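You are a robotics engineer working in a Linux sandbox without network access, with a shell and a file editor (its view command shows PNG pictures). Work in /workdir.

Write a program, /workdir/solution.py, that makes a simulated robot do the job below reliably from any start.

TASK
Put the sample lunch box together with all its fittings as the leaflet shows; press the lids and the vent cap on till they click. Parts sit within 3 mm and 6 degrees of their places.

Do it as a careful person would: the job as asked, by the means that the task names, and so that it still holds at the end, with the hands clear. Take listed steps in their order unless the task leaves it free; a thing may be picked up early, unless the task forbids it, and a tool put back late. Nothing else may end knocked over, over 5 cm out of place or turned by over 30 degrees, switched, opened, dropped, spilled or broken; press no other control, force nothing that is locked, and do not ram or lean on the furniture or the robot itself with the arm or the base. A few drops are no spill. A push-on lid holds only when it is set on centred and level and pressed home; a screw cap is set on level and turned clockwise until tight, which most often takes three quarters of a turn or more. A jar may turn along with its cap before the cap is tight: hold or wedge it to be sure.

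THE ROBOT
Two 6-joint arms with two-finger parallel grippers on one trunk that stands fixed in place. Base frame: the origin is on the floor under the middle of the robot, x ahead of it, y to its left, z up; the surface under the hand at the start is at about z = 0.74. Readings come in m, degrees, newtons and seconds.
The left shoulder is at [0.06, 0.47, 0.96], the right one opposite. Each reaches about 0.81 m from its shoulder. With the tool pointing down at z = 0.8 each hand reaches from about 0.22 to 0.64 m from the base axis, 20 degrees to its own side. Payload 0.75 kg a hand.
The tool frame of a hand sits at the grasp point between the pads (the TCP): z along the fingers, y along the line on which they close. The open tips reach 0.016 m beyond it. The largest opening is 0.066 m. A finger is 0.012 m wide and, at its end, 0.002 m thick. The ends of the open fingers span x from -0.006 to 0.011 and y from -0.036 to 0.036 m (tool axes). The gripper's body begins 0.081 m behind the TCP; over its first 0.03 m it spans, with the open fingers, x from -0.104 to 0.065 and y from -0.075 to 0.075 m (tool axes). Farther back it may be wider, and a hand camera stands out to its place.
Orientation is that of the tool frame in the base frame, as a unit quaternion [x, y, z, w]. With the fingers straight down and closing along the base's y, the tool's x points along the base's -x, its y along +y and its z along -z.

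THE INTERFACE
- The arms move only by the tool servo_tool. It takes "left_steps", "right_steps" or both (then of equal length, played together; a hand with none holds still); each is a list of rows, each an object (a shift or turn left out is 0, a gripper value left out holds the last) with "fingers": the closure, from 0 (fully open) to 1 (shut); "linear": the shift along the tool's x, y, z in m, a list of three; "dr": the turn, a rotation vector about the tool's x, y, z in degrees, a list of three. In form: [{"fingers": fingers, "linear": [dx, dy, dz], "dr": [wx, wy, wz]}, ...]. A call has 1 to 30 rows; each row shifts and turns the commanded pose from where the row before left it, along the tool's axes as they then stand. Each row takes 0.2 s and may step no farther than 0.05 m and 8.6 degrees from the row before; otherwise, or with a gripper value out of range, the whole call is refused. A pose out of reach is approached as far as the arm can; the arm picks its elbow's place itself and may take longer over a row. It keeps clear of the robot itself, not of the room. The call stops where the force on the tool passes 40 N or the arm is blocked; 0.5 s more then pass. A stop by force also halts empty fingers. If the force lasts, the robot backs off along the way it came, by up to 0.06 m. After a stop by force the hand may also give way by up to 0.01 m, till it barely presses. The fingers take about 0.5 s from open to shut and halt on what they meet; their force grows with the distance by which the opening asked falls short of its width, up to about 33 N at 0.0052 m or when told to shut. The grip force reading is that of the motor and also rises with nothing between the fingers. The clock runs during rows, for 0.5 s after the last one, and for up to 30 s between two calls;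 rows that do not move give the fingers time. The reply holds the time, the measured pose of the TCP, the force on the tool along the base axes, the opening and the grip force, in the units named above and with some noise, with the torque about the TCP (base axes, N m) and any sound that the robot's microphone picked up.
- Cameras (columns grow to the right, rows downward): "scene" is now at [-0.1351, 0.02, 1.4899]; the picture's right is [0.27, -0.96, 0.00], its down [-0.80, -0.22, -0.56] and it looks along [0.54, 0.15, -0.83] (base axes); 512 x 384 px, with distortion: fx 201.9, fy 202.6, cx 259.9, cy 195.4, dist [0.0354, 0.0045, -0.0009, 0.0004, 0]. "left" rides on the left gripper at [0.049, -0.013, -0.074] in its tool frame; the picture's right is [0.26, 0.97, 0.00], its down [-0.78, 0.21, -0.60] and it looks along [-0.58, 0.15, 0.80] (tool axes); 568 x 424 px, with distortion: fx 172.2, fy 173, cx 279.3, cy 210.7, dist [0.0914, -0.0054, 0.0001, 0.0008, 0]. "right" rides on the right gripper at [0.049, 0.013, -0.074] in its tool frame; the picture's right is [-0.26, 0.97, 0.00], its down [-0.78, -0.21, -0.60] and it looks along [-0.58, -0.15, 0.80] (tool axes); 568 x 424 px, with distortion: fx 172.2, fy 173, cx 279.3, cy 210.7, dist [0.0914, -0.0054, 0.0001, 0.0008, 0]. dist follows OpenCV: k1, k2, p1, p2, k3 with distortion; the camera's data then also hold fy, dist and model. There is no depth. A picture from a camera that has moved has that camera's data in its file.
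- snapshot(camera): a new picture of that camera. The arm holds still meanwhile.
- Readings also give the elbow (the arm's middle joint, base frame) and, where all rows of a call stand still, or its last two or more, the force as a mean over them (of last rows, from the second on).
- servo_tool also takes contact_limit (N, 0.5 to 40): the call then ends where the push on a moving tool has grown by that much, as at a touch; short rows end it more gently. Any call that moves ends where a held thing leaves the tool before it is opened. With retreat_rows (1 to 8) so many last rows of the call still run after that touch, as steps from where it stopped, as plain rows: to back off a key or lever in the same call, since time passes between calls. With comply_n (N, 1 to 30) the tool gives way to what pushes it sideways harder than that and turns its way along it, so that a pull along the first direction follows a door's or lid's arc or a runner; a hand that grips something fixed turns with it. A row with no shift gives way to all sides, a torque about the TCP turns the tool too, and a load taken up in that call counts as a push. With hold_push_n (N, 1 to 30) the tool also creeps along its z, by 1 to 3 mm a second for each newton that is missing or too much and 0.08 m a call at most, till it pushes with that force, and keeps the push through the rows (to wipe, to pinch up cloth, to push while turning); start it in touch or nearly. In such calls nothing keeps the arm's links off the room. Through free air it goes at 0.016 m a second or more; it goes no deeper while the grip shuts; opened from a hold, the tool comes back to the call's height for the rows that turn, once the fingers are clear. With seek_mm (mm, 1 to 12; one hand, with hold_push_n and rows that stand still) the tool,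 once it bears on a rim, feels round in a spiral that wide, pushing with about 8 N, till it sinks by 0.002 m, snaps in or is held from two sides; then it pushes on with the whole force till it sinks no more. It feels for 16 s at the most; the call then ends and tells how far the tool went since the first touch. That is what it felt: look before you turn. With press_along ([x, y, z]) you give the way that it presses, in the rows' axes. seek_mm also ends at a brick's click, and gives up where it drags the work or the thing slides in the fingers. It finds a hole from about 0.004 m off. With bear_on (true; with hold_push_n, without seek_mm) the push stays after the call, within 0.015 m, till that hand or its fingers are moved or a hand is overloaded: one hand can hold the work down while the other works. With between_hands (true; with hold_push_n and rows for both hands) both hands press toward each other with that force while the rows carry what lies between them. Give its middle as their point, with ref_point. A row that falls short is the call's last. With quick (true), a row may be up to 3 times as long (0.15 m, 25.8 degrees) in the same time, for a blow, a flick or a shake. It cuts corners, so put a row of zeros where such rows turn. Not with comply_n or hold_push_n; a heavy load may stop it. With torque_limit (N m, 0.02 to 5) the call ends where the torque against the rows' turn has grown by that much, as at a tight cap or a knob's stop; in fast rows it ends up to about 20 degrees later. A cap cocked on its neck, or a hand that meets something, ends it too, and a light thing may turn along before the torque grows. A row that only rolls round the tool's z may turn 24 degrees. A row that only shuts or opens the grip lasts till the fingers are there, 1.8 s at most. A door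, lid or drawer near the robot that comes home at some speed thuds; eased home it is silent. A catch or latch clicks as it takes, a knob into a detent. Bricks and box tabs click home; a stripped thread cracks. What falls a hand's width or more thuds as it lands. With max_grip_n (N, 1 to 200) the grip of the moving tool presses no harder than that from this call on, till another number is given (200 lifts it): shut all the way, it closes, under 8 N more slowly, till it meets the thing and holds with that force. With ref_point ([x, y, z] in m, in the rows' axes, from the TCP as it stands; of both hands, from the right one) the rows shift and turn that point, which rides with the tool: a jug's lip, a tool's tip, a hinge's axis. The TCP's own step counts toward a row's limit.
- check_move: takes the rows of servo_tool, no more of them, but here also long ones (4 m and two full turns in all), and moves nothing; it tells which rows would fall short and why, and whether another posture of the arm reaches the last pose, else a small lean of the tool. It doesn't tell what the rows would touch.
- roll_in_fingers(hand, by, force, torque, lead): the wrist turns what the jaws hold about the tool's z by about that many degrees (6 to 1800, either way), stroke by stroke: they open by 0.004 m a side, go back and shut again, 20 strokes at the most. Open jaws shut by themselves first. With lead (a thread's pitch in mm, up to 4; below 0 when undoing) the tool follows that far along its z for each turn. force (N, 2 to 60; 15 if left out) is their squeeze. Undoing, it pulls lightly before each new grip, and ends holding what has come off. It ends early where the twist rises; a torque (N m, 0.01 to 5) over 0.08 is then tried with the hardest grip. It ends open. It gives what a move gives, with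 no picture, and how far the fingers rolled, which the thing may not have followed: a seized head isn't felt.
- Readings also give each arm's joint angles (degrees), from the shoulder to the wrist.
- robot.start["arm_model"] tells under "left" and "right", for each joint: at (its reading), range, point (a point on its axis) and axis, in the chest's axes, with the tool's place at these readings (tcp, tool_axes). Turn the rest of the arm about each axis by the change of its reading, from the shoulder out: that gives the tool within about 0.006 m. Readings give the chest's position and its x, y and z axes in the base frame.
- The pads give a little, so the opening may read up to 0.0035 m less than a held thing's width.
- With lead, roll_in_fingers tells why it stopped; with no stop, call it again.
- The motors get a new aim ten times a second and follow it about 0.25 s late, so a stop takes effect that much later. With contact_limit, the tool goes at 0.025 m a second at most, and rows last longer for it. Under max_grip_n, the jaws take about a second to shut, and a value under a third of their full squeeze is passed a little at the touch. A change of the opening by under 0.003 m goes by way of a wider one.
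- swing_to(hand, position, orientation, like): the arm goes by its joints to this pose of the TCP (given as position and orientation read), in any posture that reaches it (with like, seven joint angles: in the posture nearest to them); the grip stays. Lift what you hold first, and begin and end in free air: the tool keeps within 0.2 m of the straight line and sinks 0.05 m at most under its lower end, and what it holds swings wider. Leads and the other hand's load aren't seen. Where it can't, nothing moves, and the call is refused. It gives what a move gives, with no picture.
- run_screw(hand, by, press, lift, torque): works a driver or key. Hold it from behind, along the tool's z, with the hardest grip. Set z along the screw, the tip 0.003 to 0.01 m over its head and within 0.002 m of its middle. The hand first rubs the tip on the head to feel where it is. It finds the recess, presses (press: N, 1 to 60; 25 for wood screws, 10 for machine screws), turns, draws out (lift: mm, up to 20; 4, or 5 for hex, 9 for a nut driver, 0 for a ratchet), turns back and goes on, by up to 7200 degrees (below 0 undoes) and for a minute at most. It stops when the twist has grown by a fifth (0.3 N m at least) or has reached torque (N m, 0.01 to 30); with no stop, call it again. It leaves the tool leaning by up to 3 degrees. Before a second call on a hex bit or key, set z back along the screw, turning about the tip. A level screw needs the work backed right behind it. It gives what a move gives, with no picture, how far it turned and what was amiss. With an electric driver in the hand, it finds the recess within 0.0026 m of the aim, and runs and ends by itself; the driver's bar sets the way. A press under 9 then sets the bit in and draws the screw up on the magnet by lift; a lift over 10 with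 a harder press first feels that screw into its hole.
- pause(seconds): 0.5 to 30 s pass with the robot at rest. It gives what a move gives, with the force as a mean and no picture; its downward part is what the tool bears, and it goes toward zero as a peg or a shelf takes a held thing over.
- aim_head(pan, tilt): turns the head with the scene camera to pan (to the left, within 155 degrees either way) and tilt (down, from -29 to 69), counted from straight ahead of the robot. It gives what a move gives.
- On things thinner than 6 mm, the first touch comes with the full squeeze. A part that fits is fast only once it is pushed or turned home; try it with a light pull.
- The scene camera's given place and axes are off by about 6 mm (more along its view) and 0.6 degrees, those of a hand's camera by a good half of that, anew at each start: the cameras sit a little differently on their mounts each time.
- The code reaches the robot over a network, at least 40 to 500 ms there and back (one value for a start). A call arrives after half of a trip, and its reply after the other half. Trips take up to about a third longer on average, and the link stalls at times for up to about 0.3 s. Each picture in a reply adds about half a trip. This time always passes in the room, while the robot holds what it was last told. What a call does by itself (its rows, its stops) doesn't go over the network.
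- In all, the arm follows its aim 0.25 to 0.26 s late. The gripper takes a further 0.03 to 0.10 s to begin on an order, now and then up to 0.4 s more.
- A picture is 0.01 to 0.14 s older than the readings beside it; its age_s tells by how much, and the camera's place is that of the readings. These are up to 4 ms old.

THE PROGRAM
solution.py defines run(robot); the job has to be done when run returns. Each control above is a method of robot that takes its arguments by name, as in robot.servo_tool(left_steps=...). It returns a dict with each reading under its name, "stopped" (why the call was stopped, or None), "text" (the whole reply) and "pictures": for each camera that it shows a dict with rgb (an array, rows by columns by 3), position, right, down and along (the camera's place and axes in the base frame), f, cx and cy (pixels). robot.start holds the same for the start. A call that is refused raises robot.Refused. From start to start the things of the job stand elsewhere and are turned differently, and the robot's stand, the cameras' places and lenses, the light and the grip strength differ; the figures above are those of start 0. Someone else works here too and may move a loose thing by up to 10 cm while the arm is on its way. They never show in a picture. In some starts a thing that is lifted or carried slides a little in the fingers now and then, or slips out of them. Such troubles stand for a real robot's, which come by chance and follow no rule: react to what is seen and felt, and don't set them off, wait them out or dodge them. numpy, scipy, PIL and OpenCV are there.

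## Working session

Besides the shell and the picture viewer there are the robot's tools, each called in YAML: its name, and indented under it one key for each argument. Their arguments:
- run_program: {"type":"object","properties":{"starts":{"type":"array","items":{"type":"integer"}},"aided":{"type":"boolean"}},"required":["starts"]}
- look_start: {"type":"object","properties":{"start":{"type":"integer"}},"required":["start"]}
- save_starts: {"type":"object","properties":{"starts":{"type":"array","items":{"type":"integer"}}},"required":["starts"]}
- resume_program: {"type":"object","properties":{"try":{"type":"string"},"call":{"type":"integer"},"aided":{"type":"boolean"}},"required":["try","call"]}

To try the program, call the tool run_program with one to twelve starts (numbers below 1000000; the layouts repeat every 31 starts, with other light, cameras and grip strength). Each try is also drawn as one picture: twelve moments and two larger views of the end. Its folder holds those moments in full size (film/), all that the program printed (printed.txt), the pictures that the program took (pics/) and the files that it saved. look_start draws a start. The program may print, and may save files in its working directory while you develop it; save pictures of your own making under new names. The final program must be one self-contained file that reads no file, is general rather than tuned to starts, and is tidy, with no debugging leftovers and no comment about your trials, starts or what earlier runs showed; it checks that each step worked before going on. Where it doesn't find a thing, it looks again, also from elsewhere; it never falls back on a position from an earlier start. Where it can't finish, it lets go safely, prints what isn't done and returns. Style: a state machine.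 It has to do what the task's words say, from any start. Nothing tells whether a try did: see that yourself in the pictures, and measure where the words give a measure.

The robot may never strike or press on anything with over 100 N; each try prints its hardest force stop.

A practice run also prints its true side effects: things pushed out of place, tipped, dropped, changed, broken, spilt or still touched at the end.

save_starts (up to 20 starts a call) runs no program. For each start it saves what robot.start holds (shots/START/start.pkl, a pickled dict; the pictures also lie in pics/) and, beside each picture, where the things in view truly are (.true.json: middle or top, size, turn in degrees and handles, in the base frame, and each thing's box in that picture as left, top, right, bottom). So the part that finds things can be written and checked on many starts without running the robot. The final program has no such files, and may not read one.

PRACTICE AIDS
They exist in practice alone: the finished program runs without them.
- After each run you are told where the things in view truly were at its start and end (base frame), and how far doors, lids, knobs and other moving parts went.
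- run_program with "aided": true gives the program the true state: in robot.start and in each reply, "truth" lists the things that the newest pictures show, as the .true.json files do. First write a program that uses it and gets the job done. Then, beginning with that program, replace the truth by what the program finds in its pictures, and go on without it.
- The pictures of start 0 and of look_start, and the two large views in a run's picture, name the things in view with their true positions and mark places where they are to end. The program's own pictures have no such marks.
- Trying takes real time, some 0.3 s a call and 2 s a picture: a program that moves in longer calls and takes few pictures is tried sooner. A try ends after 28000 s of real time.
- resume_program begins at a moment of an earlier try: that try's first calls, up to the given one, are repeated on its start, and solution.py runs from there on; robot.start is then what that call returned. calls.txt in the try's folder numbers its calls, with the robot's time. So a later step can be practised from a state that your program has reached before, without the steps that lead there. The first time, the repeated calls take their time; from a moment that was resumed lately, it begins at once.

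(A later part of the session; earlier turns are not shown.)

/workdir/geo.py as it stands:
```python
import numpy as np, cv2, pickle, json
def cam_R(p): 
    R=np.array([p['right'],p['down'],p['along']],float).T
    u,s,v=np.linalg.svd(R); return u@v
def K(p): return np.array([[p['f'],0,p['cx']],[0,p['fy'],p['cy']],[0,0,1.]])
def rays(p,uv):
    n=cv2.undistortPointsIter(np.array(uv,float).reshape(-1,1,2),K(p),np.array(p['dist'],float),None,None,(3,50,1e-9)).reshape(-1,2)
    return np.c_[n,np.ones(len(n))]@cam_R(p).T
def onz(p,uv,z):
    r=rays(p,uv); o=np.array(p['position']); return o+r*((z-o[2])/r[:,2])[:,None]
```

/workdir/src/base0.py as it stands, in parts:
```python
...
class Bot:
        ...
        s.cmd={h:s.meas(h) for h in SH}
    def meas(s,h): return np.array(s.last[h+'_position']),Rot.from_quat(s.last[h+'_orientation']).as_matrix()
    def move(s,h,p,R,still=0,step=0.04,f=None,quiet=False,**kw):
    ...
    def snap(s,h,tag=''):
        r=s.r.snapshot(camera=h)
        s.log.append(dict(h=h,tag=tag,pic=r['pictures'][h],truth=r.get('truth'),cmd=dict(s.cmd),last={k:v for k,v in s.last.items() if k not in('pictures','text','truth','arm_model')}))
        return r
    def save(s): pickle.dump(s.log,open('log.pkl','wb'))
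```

View /workdir/v/a.png

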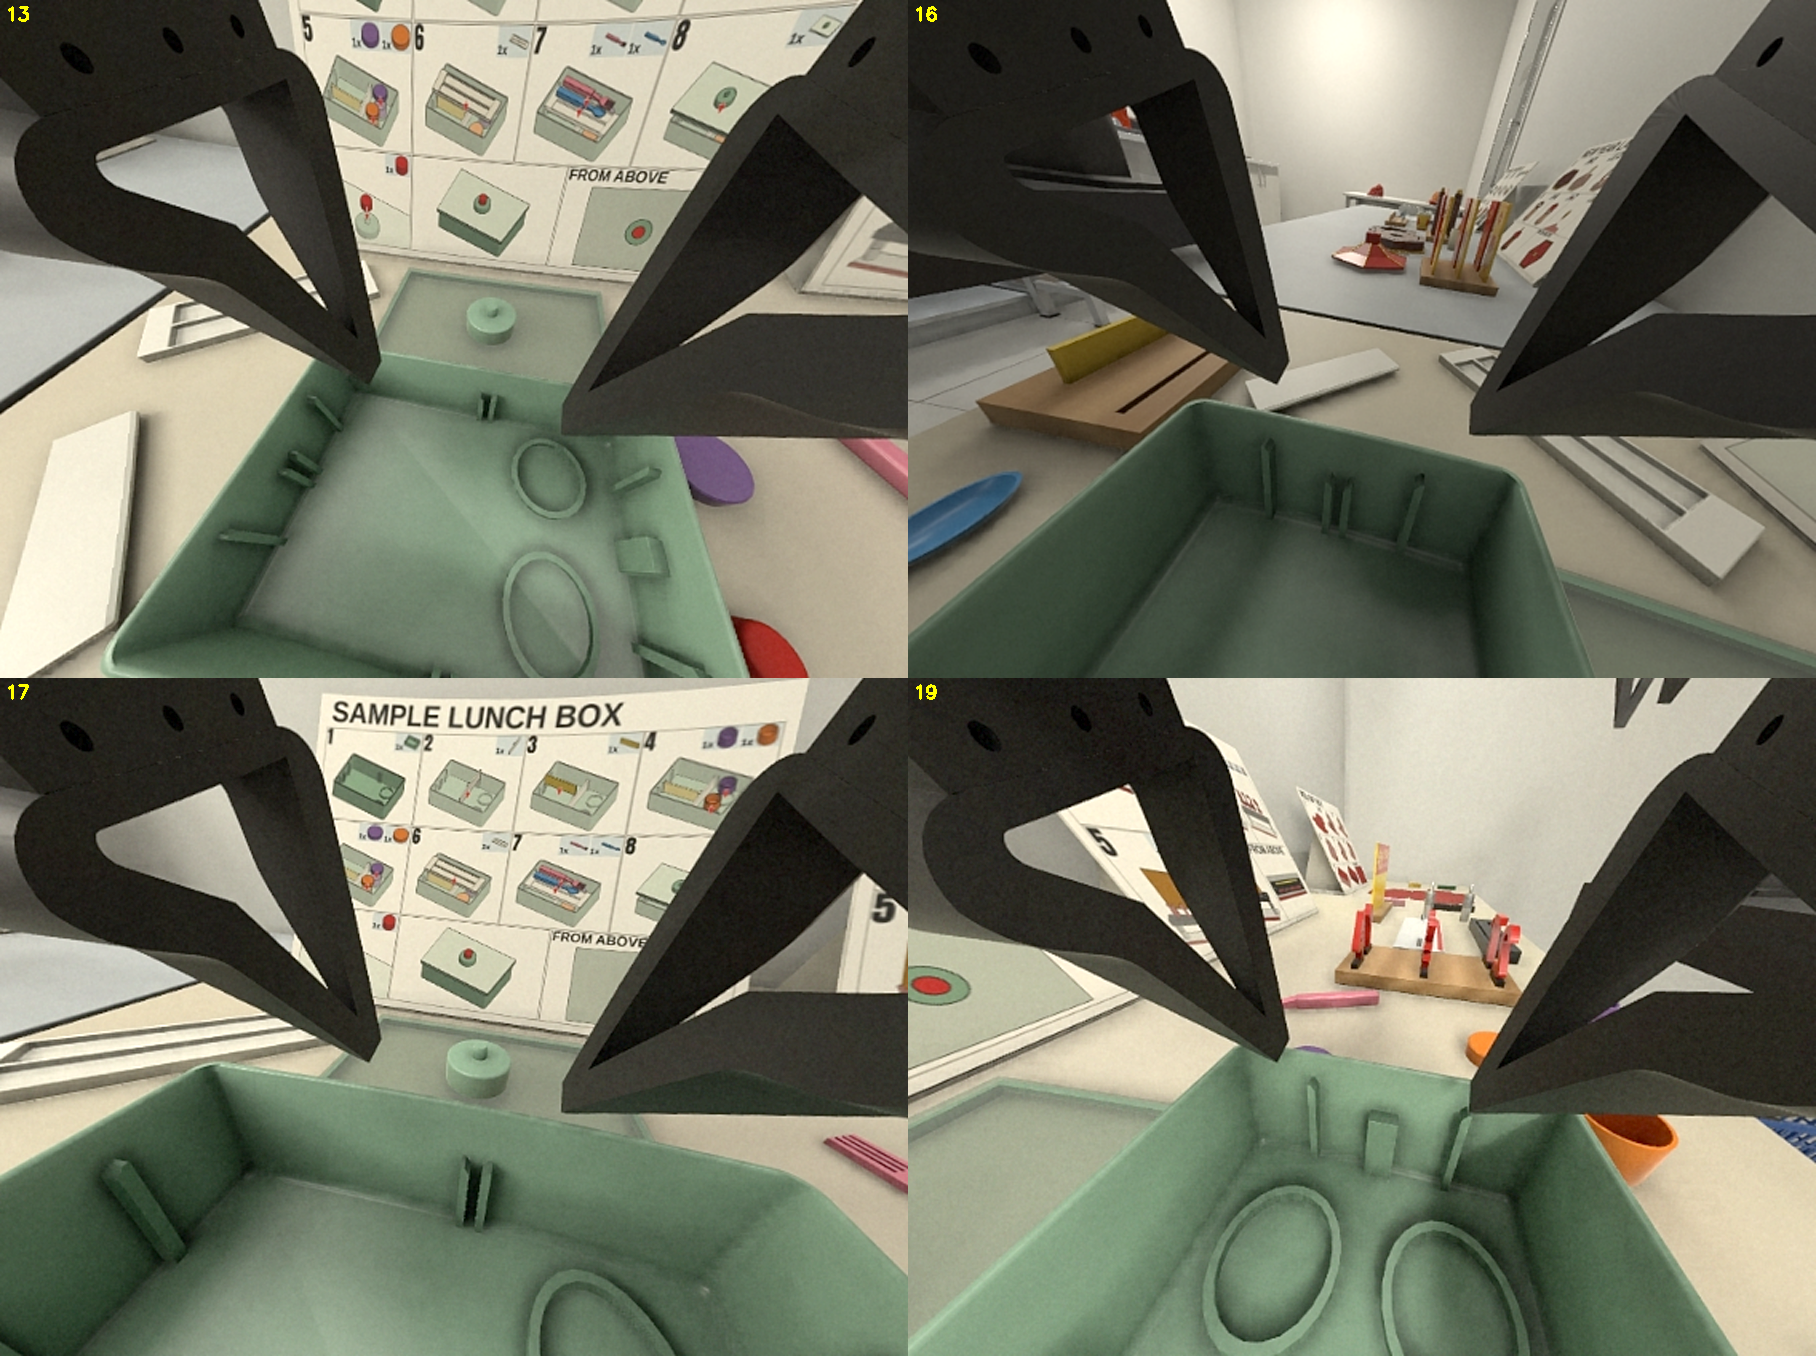

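View /workdir/v/b.png

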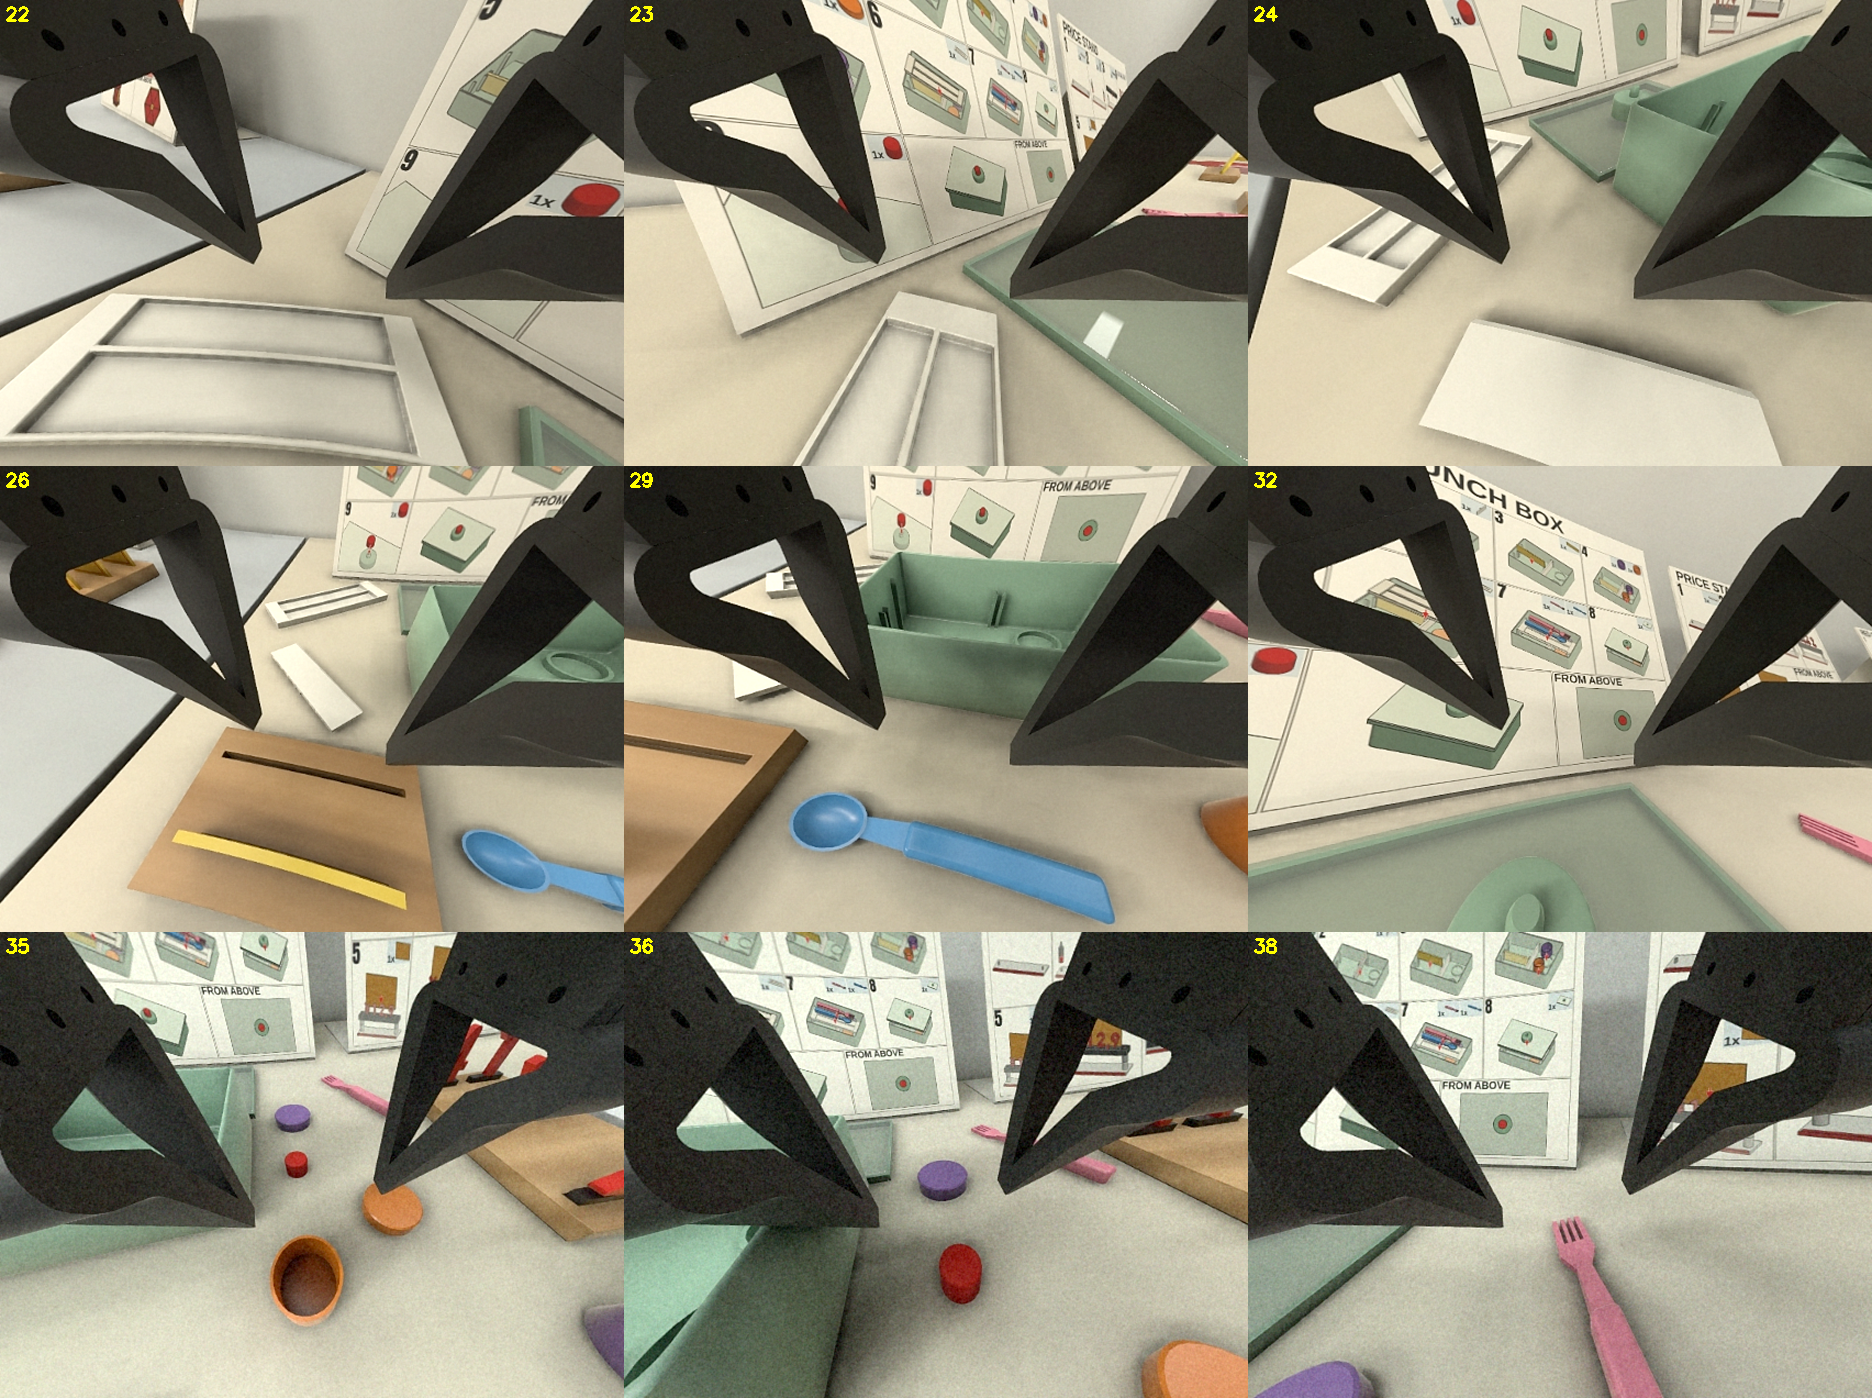

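```bash
cd /workdir; cat >> geo.py <<'E'
def proj(p,P):
    R=cam_R(p); X=(P-np.array(p['position']))@R
    x=X[...,0]/X[...,2]; y=X[...,1]/X[...,2]; r2=x*x+y*y; k1,k2,p1,p2,_=p['dist']
    d=1+k1*r2+k2*r2*r2
    return np.stack([p['f']*(x*d+2*p1*x*y+p2*(r2+2*x*x))+p['cx'],p['fy']*(y*d+p1*(r2+2*y*y)+2*p2*x*y)+p['cy']],-1)
E
python3 - <<'E'
from geo import *
from scipy.spatial.transform import Rotation as Rot
ims=[]
for s in range(30):
    d=pickle.load(open(f'shots/{s}/start.pkl','rb')); p=d['pictures']['scene']
    X,Y=np.meshgrid(np.arange(0.8,0.14,-0.003),np.arange(0.55,-0.5,-0.003),indexing='ij')
    uv=proj(p,np.stack([X,Y,X*0+0.745],-1)).astype(np.float32)
    im=cv2.remap(p['rgb'][...,::-1],uv[...,0],uv[...,1],cv2.INTER_CUBIC)
    im=np.clip(im*1.5,0,255).astype(np.uint8)
    cv2.putText(im,str(s),(5,20),0,0.6,(0,255,255),2); ims.append(im)
    if s<8:
      for h in('left','right'):
        p=d['pictures'][h]; R=Rot.from_quat(d[h+'_orientation']).as_matrix()
        print(s,h,(1000*R.T@(p['position']-d[h+'_position'])).round(1),(R.T@p['along']).round(3),(R.T@p['right']).round(3),p['f'],p['fy'],p['cx'],p['cy'],p['dist'],p['rgb'].shape)
      p=d['pictures']['scene'];print(p['position'],p['f'],d['chest position'],d['head pan, tilt'],d['arm_model']['left']['point'][1])
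cv2.imwrite('v/a.png',np.vstack([np.hstack(ims[i:i+5]) for i in range(0,30,5)]))
E
```

```text
0 left [ 49.3 -12.8 -74.4] [-0.578  0.151  0.802] [0.256 0.967 0.002] 172.2 173.0 279.3 210.7 [ 0.0914 -0.0054  0.0001  0.0008  0.    ] (424, 568, 3)
0 right [ 48.   13.3 -74.3] [-0.577 -0.155  0.802] [-0.258  0.966  0.001] 172.2 173.0 279.3 210.7 [ 0.0914 -0.0054  0.0001  0.0008  0.    ] (424, 568, 3)
[-0.1351  0.02    1.4899] 201.9 [0.0001, -0.0001, 0.9599] [15.6, 55.7] [0.06, 0.47, 0.0]
1 left [ 49.2 -12.7 -74.1] [-0.577  0.152  0.803] [0.256 0.967 0.001] 172.2 173.0 279.3 210.7 [ 0.0914 -0.0054  0.0001  0.0008  0.    ] (424, 568, 3)
1 right [ 48.   12.8 -74.3] [-0.576 -0.153  0.803] [-0.256  0.967  0.001] 172.2 173.0 279.3 210.7 [ 0.0914 -0.0054  0.0001  0.0008  0.    ] (424, 568, 3)
[-0.1194  0.0018  1.5089] 186.4 [-0.0001, -0.0, 0.9598] [1.2, 42.4] [0.06, 0.47, 0.0]
2 left [ 47.7 -12.6 -74.3] [-0.577  0.153  0.802] [0.256 0.967 0.001] 172.2 173.0 279.3 210.7 [ 0.0914 -0.0054  0.0001  0.0008  0.    ] (424, 568, 3)
2 right [ 49.3  12.6 -74.1] [-0.579 -0.153  0.801] [-0.256  0.967  0.   ] 172.2 173.0 279.3 210.7 [ 0.0914 -0.0054  0.0001  0.0008  0.    ] (424, 568, 3)
[-0.1309  0.0073  1.4921] 242.3 [-0.0001, 0.0001, 0.9599] [5.5, 54.1] [0.06, 0.47, 0.0]
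3 left [ 48.5 -12.1 -73.9] [-0.577  0.152  0.802] [0.257 0.966 0.001] 172.2 173.0 279.3 210.7 [ 0.0914 -0.0054  0.0001  0.0008  0.    ] (424, 568, 3)
3 right [ 48.8  12.4 -74.1] [-0.578 -0.154  0.802] [-0.256  0.967  0.001] 172.2 173.0 279.3 210.7 [ 0.0914 -0.0054  0.0001  0.0008  0.    ] (424, 568, 3)
[-0.1323  0.0019  1.49  ] 212.5 [-0.0001, -0.0, 0.9599] [1.5, 55.6] [0.06, 0.47, 0.0]
4 left [ 49.1 -12.7 -74.4] [-0.576  0.153  0.803] [ 0.255  0.967 -0.001] 172.2 173.0 279.3 210.7 [ 0.0914 -0.0054  0.0001  0.0008  0.    ] (424, 568, 3)
4 right [ 47.8  13.  -73.9] [-0.575 -0.153  0.804] [-0.258  0.966 -0.   ] 172.2 173.0 279.3 210.7 [ 0.0914 -0.0054  0.0001  0.0008  0.    ] (424, 568, 3)
[-0.1364 -0.0034  1.4856] 238.5 [0.0001, -0.0, 0.9601] [-2.7, 59.1] [0.06, 0.47, 0.0]
5 left [ 48.2 -13.7 -74.4] [-0.576  0.153  0.803] [ 0.256  0.967 -0.001] 172.2 173.0 279.3 210.7 [ 0.0914 -0.0054  0.0001  0.0008  0.    ] (424, 568, 3)
5 right [ 49.1  13.3 -74.5] [-0.577 -0.153  0.803] [-0.256  0.967 -0.   ] 172.2 173.0 279.3 210.7 [ 0.0914 -0.0054  0.0001  0.0008  0.    ] (424, 568, 3)
[-0.1336  0.0042  1.4885] 210.3 [-0.0001, -0.0002, 0.9599] [3.3, 56.7] [0.06, 0.47, 0.0]
6 left [ 47.5 -12.6 -74.3] [-0.577  0.152  0.802] [0.256 0.966 0.001] 172.2 173.0 279.3 210.7 [ 0.0914 -0.0054  0.0001  0.0008  0.    ] (424, 568, 3)
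6 right [ 48.9  12.5 -74. ] [-0.578 -0.153  0.802] [-0.256  0.967 -0.001] 172.2 173.0 279.3 210.7 [ 0.0914 -0.0054  0.0001  0.0008  0.    ] (424, 568, 3)
[-0.1326  0.0113  1.4905] 199.5 [0.0, -0.0001, 0.96] [8.7, 55.2] [0.06, 0.47, 0.0]
7 left [ 48.8 -11.8 -74.4] [-0.578  0.151  0.802] [0.255 0.967 0.001] 172.2 173.0 279.3 210.7 [ 0.0914 -0.0054  0.0001  0.0008  0.    ] (424, 568, 3)
7 right [ 48.2  12.1 -74.1] [-0.578 -0.153  0.802] [-0.258  0.966 -0.001] 172.2 173.0 279.3 210.7 [ 0.0914 -0.0054  0.0001  0.0008  0.    ] (424, 568, 3)
[-0.1347  0.0198  1.4902] 200.4 [-0.0001, 0.0001, 0.9599] [15.4, 55.4] [0.06, 0.47, 0.0]
```

View /workdir/v/a.png

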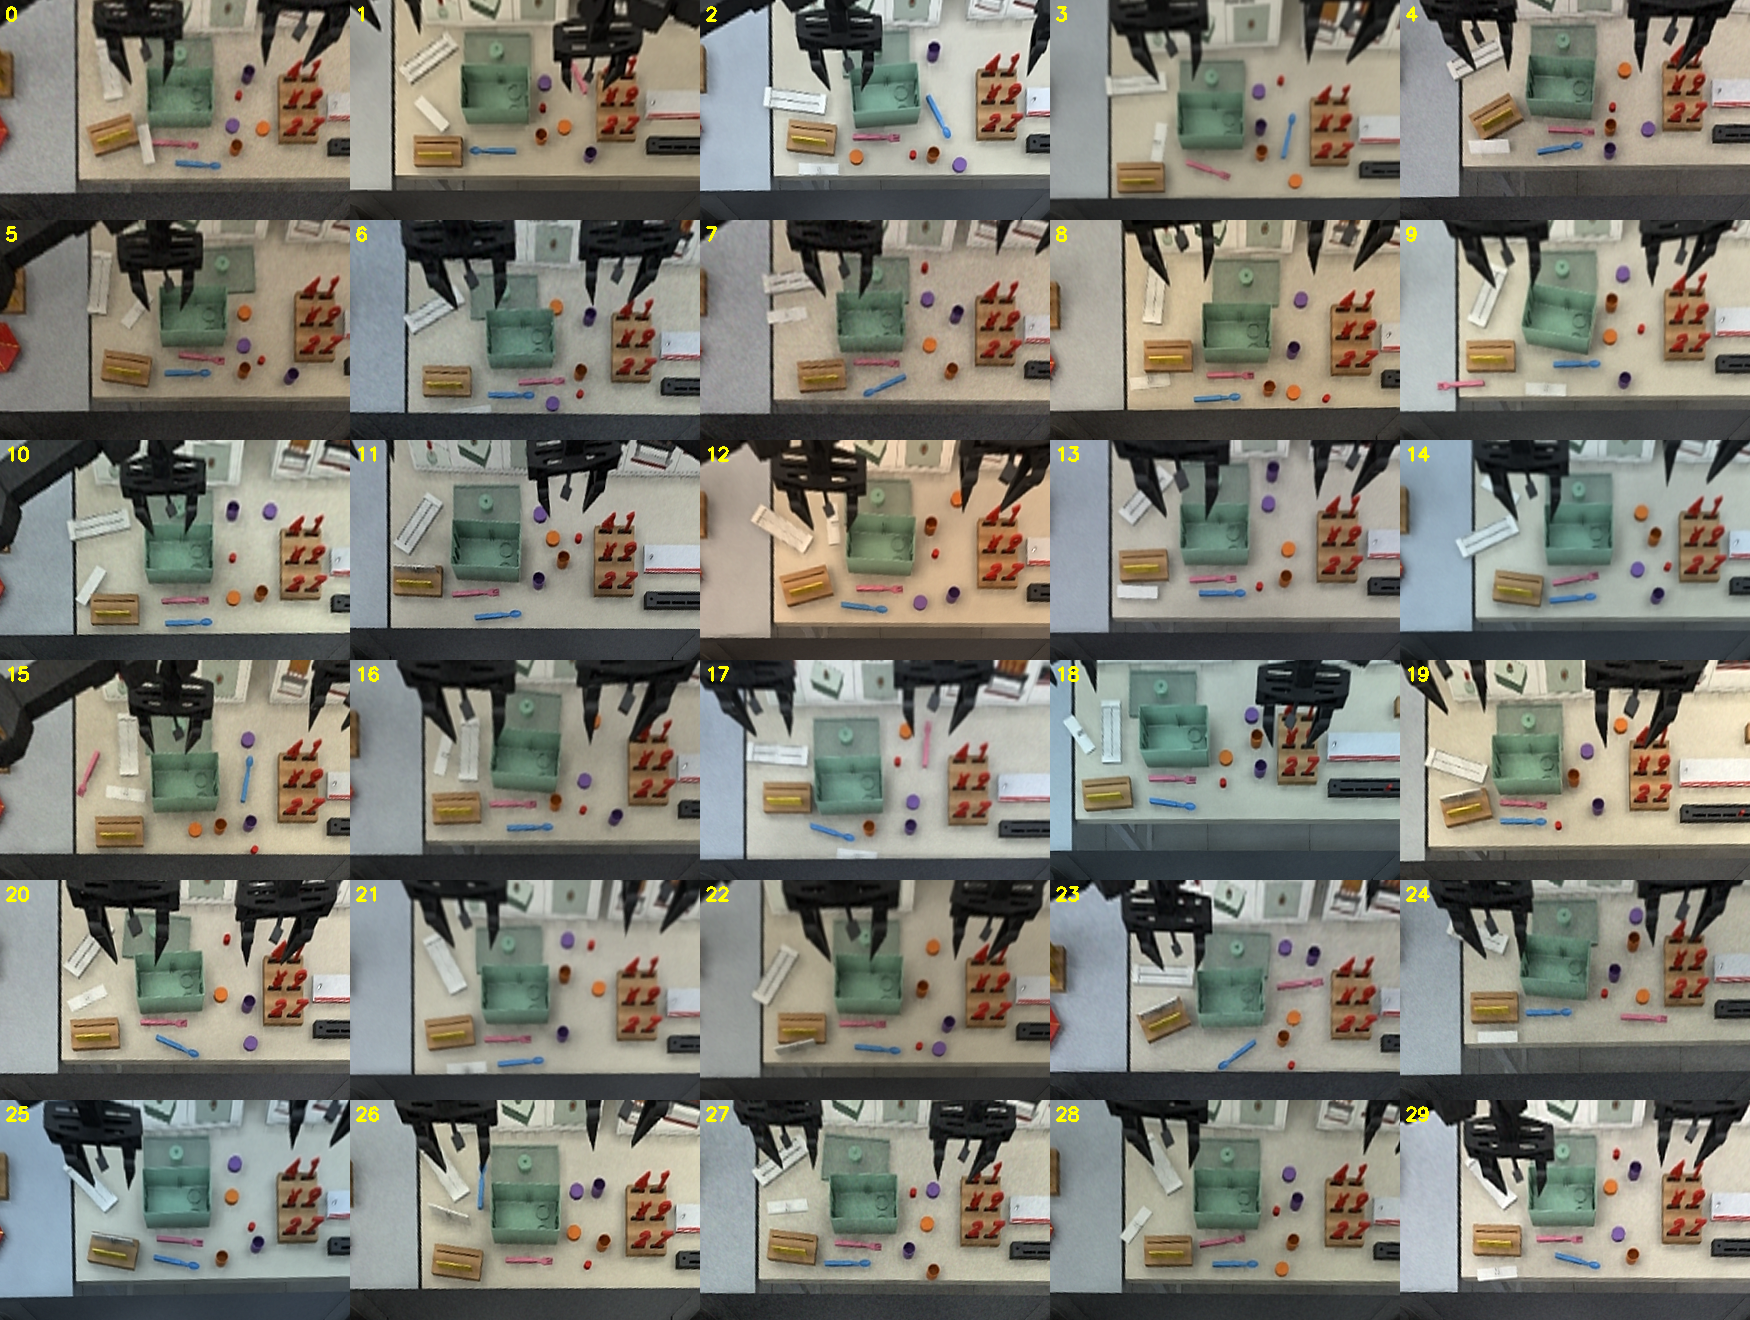

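```bash
cd /workdir; python3 - <<'E'
from geo import *
out=[]
for h in('left','right'):
    A=np.array([pickle.load(open(f'shots/{s}/start.pkl','rb'))['pictures'][h]['rgb'].mean(2) for s in range(31)])
    A/=np.percentile(A,90,axis=(1,2))[:,None,None]
    m=A.mean(0); np.save(f'v/mean_{h}.npy',m)
    out.append(np.clip(255*m**0.6,0,255).astype(np.uint8))
    # finger edge position per start
    for s in range(0,31,2):
        c=A[s][:,440 if h=='left' else 450]; 
        r=A[s][300]
        g=np.abs(np.diff(r[200:400])); 
        print(h,s,np.where(np.diff((r[150:450]<0.3).astype(int)))[0]+150)
cv2.imwrite('v/a.png',cv2.resize(np.hstack(out),None,fx=1.5,fy=1.5))
E
```

```text
left 0 [160 255 256 318 319 350 396 447]
left 2 [152 312 313 345 391 427]
left 4 [151 290 292 339 384 430]
left 6 [158 346 392 442]
left 8 [172 175 284 285 300 302 349 401]
left 10 [340 342 358 410]
left 12 [162 363 414]
left 14 [156 304 305 356 408]
left 16 [157 348 394]
left 18 [160 173 174 359 409]
left 20 [158 351 399 437 441 446 448]
left 22 [164 353 400]
left 24 [164 347 391 445 446 448]
left 26 [151 344 392]
left 28 [364 419]
left 30 [349 397]
right 0 [158 206 356 357 398]
right 2 [165 214 218 221 348 351 419]
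right 4 [154 205 206 218 251 252 394]
right 6 [154 202 400]
right 8 [192 414]
right 10 [156 207 421]
right 12 [197 418]
right 14 [160 214 281 284 413]
right 16 [168 215 415]
right 18 [151 201 405]
right 20 [157 209 246 247 317 318 412]
right 22 [156 208 218 228 229 231 234 236 237 239 240 244 246 255 365 366 391 392
 418]
right 24 [151 198 294 295 382]
right 26 [199 328 329 397]
right 28 [174 218 408]
right 30 [154 202 400]
```

View /workdir/v/a.png

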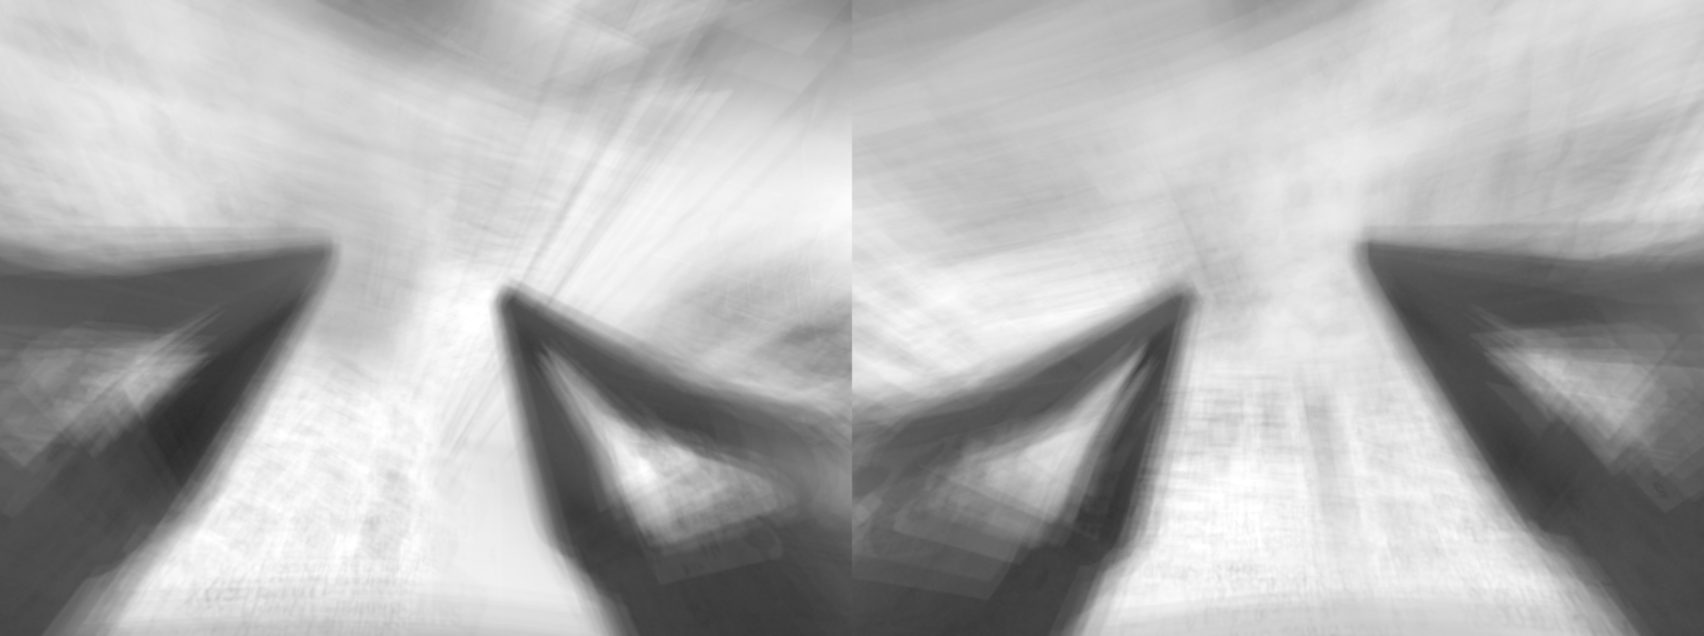

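```bash
cd /workdir; cat > off.py <<'E'
"""offline fitting tools (mm)"""
import numpy as np, cv2, pickle
from scipy.spatial.transform import Rotation as Rot
from scipy.optimize import least_squares
from scipy.ndimage import gaussian_filter1d
from geo import cam_R
def T(R,p):
    M=np.eye(4);M[:3,:3]=R;M[:3,3]=p;return M
def E6(d): return T(Rot.from_rotvec(np.radians(d[3:])).as_matrix(),d[:3])
def L6(M): return np.r_[M[:3,3],Rot.from_matrix(M[:3,:3]).as_rotvec(degrees=True)]
inv=np.linalg.inv
def Rz(a): return Rot.from_euler('z',a,degrees=True).as_matrix()
def ap(M,P): return P@M[:3,:3].T+M[:3,3]
def camT(p): return T(cam_R(p),1000*np.array(p['position']))
def prj(p,X):
    z=np.maximum(X[...,2],1e-3)
    x=np.clip(X[...,0]/z,-2.2,2.2); y=np.clip(X[...,1]/z,-2.2,2.2); r2=x*x+y*y; k1,k2,p1,p2,_=p['dist']
    d=1+k1*r2+k2*r2*r2
    return np.stack([p['f']*(x*d+2*p1*x*y+p2*(r2+2*x*x))+p['cx'],p['fy']*(y*d+p1*(r2+2*y*y)+2*p2*x*y)+p['cy']],-1)
def ray(p,uv):
    K=np.array([[p['f'],0,p['cx']],[0,p['fy'],p['cy']],[0,0,1.]])
    n=cv2.undistortPointsIter(np.array(uv,float).reshape(-1,1,2),K,np.array(p['dist'],float),None,None,(3,50,1e-9)).reshape(-1,2)
    return np.c_[n,np.ones(len(n))]
def seg(a,b,n):
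    a=np.array(a,float);b=np.array(b,float);t=(np.arange(n)+.5)/n
    return np.c_[a+t[:,None]*(b-a),np.tile((b-a)/np.linalg.norm(b-a),(n,1))]
def circ(c,r,n):
    t=np.arange(n)*2*np.pi/n
    return np.c_[c[0]+r*np.cos(t),c[1]+r*np.sin(t),c[2]+0*t,-np.sin(t),np.cos(t),0*t]
def uvn(p,M,S):
    uv=prj(p,ap(M,S[:,:3])); t=prj(p,ap(M,S[:,:3]+0.1*S[:,3:6]))-uv
    t/=np.linalg.norm(t,axis=1)[:,None]+1e-12
    return uv,np.c_[t[:,1],-t[:,0]]
def fmask(p):
    im=cv2.GaussianBlur(p['rgb'].astype(np.float32),(0,0),1.5); g=im.mean(2)
    m=(g<0.3*np.percentile(g,95))&(im[...,1]<1.15*im[...,0]+2)
    m=cv2.morphologyEx(m.astype(np.uint8),cv2.MORPH_OPEN,np.ones((5,5)))
    return cv2.dilate(m,np.ones((9,9)))>0
def search(p,uv,n,half,minc=0.03):
    im=p['rgb'].astype(np.float32)
    s=np.arange(-half-2,half+2.01,0.25); t=np.c_[-n[:,1],n[:,0]]
    pr=0
    for k in(-2,-1,0,1,2):
        q=(uv[:,None]+s[None,:,None]*n[:,None]+k*t[:,None]).astype(np.float32)
        pr=pr+cv2.remap(im,q[...,0],q[...,1],cv2.INTER_CUBIC,borderMode=cv2.BORDER_REPLICATE)/5
    g=np.linalg.norm(gaussian_filter1d(pr,2.2,axis=1,order=1),axis=2)*4
    g/=np.linalg.norm(pr,axis=2).mean(1)[:,None]+15
    pk=np.zeros_like(g); pk[:,1:-1]=np.where((g[:,1:-1]>=g[:,:-2])&(g[:,1:-1]>g[:,2:]),g[:,1:-1],0)
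    sc=np.sqrt(pk)*np.exp(-0.5*(s/half*1.3)**2)*(abs(s)<=half)
    i=np.clip(sc.argmax(1),1,len(s)-2); r=np.arange(len(uv))
    a,b,c=g[r,i-1],g[r,i],g[r,i+1]
    off=s[i]+0.25*np.clip(0.5*(a-c)/(a-2*b+c-1e-9),-1,1)
    H,W=im.shape[:2]
    ok=(pk[r,i]>minc)&(uv[:,0]>3)&(uv[:,0]<W-4)&(uv[:,1]>3)&(uv[:,1]<H-4)
    if 'mask' in p: ok&=~p['mask'][np.clip(uv[:,1].astype(int),0,H-1),np.clip(uv[:,0].astype(int),0,W-1)]
    return uv+off[:,None]*n,ok
def coarse(p,M,S,sig,rng=np.random.default_rng(0)):
    im=cv2.GaussianBlur(p['rgb'].astype(np.float32),(0,0),0.8); L=np.log(im+10)
    F=np.dstack([L.mean(2),4*(L[...,1]-L[...,0])])
    gx=cv2.Sobel(F,-1,1,0)/8;gy=cv2.Sobel(F,-1,0,1)/8
    mag=np.sqrt((gx**2+gy**2).sum(2))+1e-6
    ch=[]
    for a in np.arange(8)*np.pi/8:
        d=np.linalg.norm(gx*np.cos(a)+gy*np.sin(a),axis=2); ch.append((np.clip(d/0.12,0,1)*(d/mag)**6*~p['mask']).astype(np.float32))
    H,W=mag.shape; uv,n=uvn(p,M,S); o=np.round(np.arctan2(n[:,1],n[:,0])/np.pi*8).astype(int)%8
    X=ap(M,S[:,:3]); D=rng.normal(size=(3000,6))*sig
    for rad in (8,6,4,3,2,1):
        k=cv2.getStructuringElement(cv2.MORPH_ELLIPSE,(rad|1,rad|1))
        C=np.array([cv2.GaussianBlur(cv2.dilate(c,k),(0,0),rad*0.6) for c in ch]); C[:,0]=C[:,-1]=0;C[:,:,0]=C[:,:,-1]=0
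        Y=np.einsum('kij,nj->kni',Rot.from_rotvec(np.radians(D[:,3:])).as_matrix(),X)+D[:,None,:3]
        q=np.round(prj(p,Y)).astype(int)
        sc=C[o[None],np.clip(q[...,1],0,H-1),np.clip(q[...,0],0,W-1)].mean(1)-0.002*((D/sig)**2).sum(1)
        top=D[np.argsort(-sc)[:40]]; best=top[0]
        D=top[rng.integers(0,40,1200)]+rng.multivariate_normal(np.zeros(6),np.cov(top.T)*0.5,1200)
    return E6(best)@M
def bundle(views,Ms,model,par,free,halves=(4,3,2,2,1.5),fixpose=False,minc=0.03,prior=None):
    """model(par,eye,i)->(samples,visible)"""
    Ms=list(Ms); par=dict(par); M0=list(Ms)
    for half in halves:
        C=[]
        for i,(p,M) in enumerate(zip(views,Ms)):
            S,vis=model(par,inv(M)[:3,3],i); uv,n=uvn(p,M,S); q,ok=search(p,uv,n,half,minc); C.append((q,n,ok&vis&(ap(M,S[:,:3])[:,2]>5)))
        nv=0 if fixpose else len(views)
        def f(x):
            pp=dict(par); pp.update(zip(free,x[6*nv:])); out=[]
            for i,(p,M,(q,n,ok)) in enumerate(zip(views,Ms,C)):
                S,_=model(pp,inv(M)[:3,3],i); Mi=E6(x[6*i:6*i+6])@M if nv else M
                out.append(((prj(p,ap(Mi,S[ok,:3]))-q[ok])*n[ok]).sum(1))
                if nv: out.append(L6(Mi@inv(M0[i]))*(0.02 if prior is None else prior))
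            out.append((x[6*nv:]-[par[k] for k in free])*0.1)
            return np.concatenate(out)
        r=least_squares(f,np.r_[np.zeros(6*nv),[par[k] for k in free]],loss='cauchy',f_scale=max(0.3,half/5),max_nfev=12)
        if nv: Ms=[E6(r.x[6*i:6*i+6])@M for i,M in enumerate(Ms)]
        par.update(zip(free,r.x[6*nv:]))
    return Ms,par,np.median(abs(r.fun))
def overlay(p,M,S,scale=3,crop=None):
    im=p['rgb'][...,::-1]; im=np.clip(255*(im/np.percentile(im,99.7))**0.7,0,255).astype(np.uint8)
    im=cv2.resize(im,None,fx=scale,fy=scale,interpolation=cv2.INTER_CUBIC)
    if S is not None:
      for u in (prj(p,ap(M,S[:,:3]))+.5)*scale-.5: cv2.circle(im,tuple(np.round(u*16).astype(int)),14,(0,0,255),-1,cv2.LINE_AA,4)
    if crop: im=im[int(crop[1]*scale):int(crop[3]*scale),int(crop[0]*scale):int(crop[2]*scale)]
    return im
def rectify(p,M,o,u,v,ur,vr,ppm=10,grid=5):
    """image on the plane o+a*u+b*v, a to the right, b up"""
    a=np.arange(ur[0],ur[1],1/ppm);b=np.arange(vr[1],vr[0],-1/ppm)
    P=np.array(o)+a[None,:,None]*np.array(u)+b[:,None,None]*np.array(v)
    q=prj(p,ap(M,P)).astype(np.float32)
    im=cv2.remap(p['rgb'][...,::-1],q[...,0],q[...,1],cv2.INTER_CUBIC)
    im=np.clip(255*(im/max(np.percentile(im,99.7),1))**0.8,0,255).astype(np.uint8)
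    for k in range(int(np.ceil(ur[0]/grid))*grid,int(ur[1]),grid):
        x=int((k-ur[0])*ppm); cv2.line(im,(x,0),(x,8),(0,0,255));cv2.line(im,(x,len(b)-8),(x,len(b)),(0,0,255)); cv2.putText(im,str(k),(x-8,20),0,0.38,(0,0,255))
    for k in range(int(np.ceil(vr[0]/grid))*grid,int(vr[1]),grid):
        y=int((vr[1]-k)*ppm); cv2.line(im,(0,y),(8,y),(0,0,255));cv2.line(im,(len(a)-8,y),(len(a),y),(0,0,255)); cv2.putText(im,str(k),(10,y+4),0,0.38,(0,0,255))
    return im
def truthT(e,name,z=740):
    t=[t for t in e['truth'] if t['name']==name][0]
    return T(Rz(t['yaw']),[1000*t['centre'][0],1000*t['centre'][1],z])
E
cat > fitbox.py <<'E'
from off import *
np.set_printoptions(precision=1,suppress=True,linewidth=150)
L=pickle.load(open('runs/005_start1/log.pkl','rb'))
def model(P,eye,i):
    S=[];V=[]
    def add(s,v): S.append(s);V.append(np.full(len(s),v))
    a,b,h,w=95,63,62,P['w']
    for s in(-1,1):
        add(seg((-a+8,s*b,h),(a-8,s*b,h),40),eye[1]*s<b); add(seg((s*a,-b+8,h),(s*a,b-8,h),30),eye[0]*s<a)
        add(seg((-a+8,s*(b-w),h),(a-8,s*(b-w),h),40),eye[1]*s>b); add(seg((s*(a-w),-b+8,h),(s*(a-w),b-8,h),30),eye[0]*s>a)
        add(seg((-a+8,s*(b-P['t']),0),(a-8,s*(b-P['t']),0),40),eye[1]*s>b+20); add(seg((s*(a-P['t']),-b+8,0),(s*(a-P['t']),b-8,0),30),eye[0]*s>a+20)
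    return np.vstack(S),np.concatenate(V)
if __name__=='__main__':
  out={};ims=[]
  for i in [12,13,14,15,16,17,18,19,20,21,28,29,30]:
    e=L[i];p=e['pic'];p['mask']=fmask(p)
    B=truthT(e,'sample lunch box'); M=inv(camT(p))@B; P=dict(w=2.4,t=0)
    S,v=model(P,inv(M)[:3,3],0)
    M=coarse(p,M,S[v],np.array([6,6,4,3,3,3.]))
    (M,),P,r=bundle([p],[M],model,P,[])
    Ct=B@inv(M); C=camT(p)
    print(i,round(r,2),Ct[:3,3]-C[:3,3],L6(Ct@inv(C))[3:],'cam',L6(inv(C)@Ct),e['last']['left_joint angles'],B[:2,3])
    out[i]=M; ims.append(overlay(p,M,S[v],0.8))
  pickle.dump(out,open('v/boxM.pkl','wb'))
  cv2.imwrite('v/a.png',np.vstack([np.hstack(ims[i:i+4]) for i in range(0,12,4)]))
E
python3 fitbox.py
```

```text
12 0.14 [-4.4  3.  -0. ] [ 0.1 -2.9 -3.1] cam [ 4.1 -2.8 -2.1 -2.8 -2.4  2. ] [40.4, 45.0, 0.0, 46.1, -1.2, 88.4, 40.3] [480. 110.]
13 0.15 [ 8.7  1.  -0.5] [ 0.7  0.5 -2.6] cam [-1.3  6.5  5.6  0.2 -0.9  2.6] [39.4, 51.4, 0.0, 45.3, -1.2, 83.2, 39.6] [480. 110.]
14 0.33 [ 8.3 -8.3 -3.1] [ 3.5  0.5 -2.6] cam [-10.1   2.7   6.1  -0.4   1.2   4.2] [39.4, 53.7, 0.0, 45.5, -1.2, 79.8, 39.5] [480. 110.]
15 0.2 [-2.6 -1.6 -1.2] [ 1.   0.5 -2.3] cam [ 2.9 -1.4  0.3 -1.1 -1.2  1.9] [37.4, 44.5, 0.0, 65.8, -1.1, 70.1, 127.2] [480. 110.]
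16 0.24 [-0.7  0.7 -1.2] [ 0.9  2.3 -2.1] cam [ 0.7 -0.6  1.3 -1.1 -1.   2.9] [39.8, 49.2, 0.0, 58.7, -19.4, 88.2, 133.4] [480. 110.]
17 0.07 [2.6 0.6 0. ] [ 1.7 -1.  -2.5] cam [-0.   1.3  2.4 -1.2 -1.7  2.5] [42.2, 47.6, 0.0, 64.2, -22.7, 52.4, 53.7] [480. 110.]
18 0.1 [ 4.4 -6.  -1.3] [ 0.5 -1.1 -3.2] cam [ 2.6  4.8  5.1  0.1 -0.9  3.3] [42.5, 55.6, 0.0, 42.9, -1.3, 81.4, -46.7] [480. 110.]
19 0.08 [ 8.1 -0.4 -1.2] [-1.6 -1.1 -4.1] cam [ 7.9  0.8  2.1 -1.4 -3.3  2.8] [40.3, 51.7, 0.0, 56.3, 20.5, 58.2, -58.8] [480. 110.]
20 0.12 [-4.4 -4.4 -0.7] [-0.7 -1.5 -2.7] cam [ 2.1  4.4  4.   1.1 -0.5  2.9] [43.1, 43.7, 0.0, 67.7, -1.2, 69.0, -125.9] [480. 110.]
21 0.09 [5.2 0.7 0.4] [ 0.1 -1.3 -3.1] cam [ 3.2  3.5  2.1 -1.2 -1.2  2.9] [31.7, 39.5, 0.0, 69.6, -1.1, 71.7, -13.6] [480. 110.]
28 0.15 [1.4 4.  1.1] [-0.1 -0.2 -3. ] cam [ 3.5  2.5  0.6 -0.1 -2.   2.3] [47.5, 30.3, 0.0, 90.4, -1.4, 58.9, 47.9] [480. 110.]
29 0.26 [ 2.   4.2 -2.5] [-0.3 -1.  -2.6] cam [ 3.6  0.8  3.7 -0.8 -2.1  1.7] [47.5, 35.4, 0.0, 91.4, -1.5, 52.2, 48.2] [480. 110.]
30 0.11 [-0.5  1.4  1.9] [-0.  -0.6 -2.9] cam [ 1.5  1.  -1.6 -0.7 -1.9  2.2] [47.5, 29.7, 0.0, 90.2, -1.6, 61.0, 48.2] [480. 110.]
```

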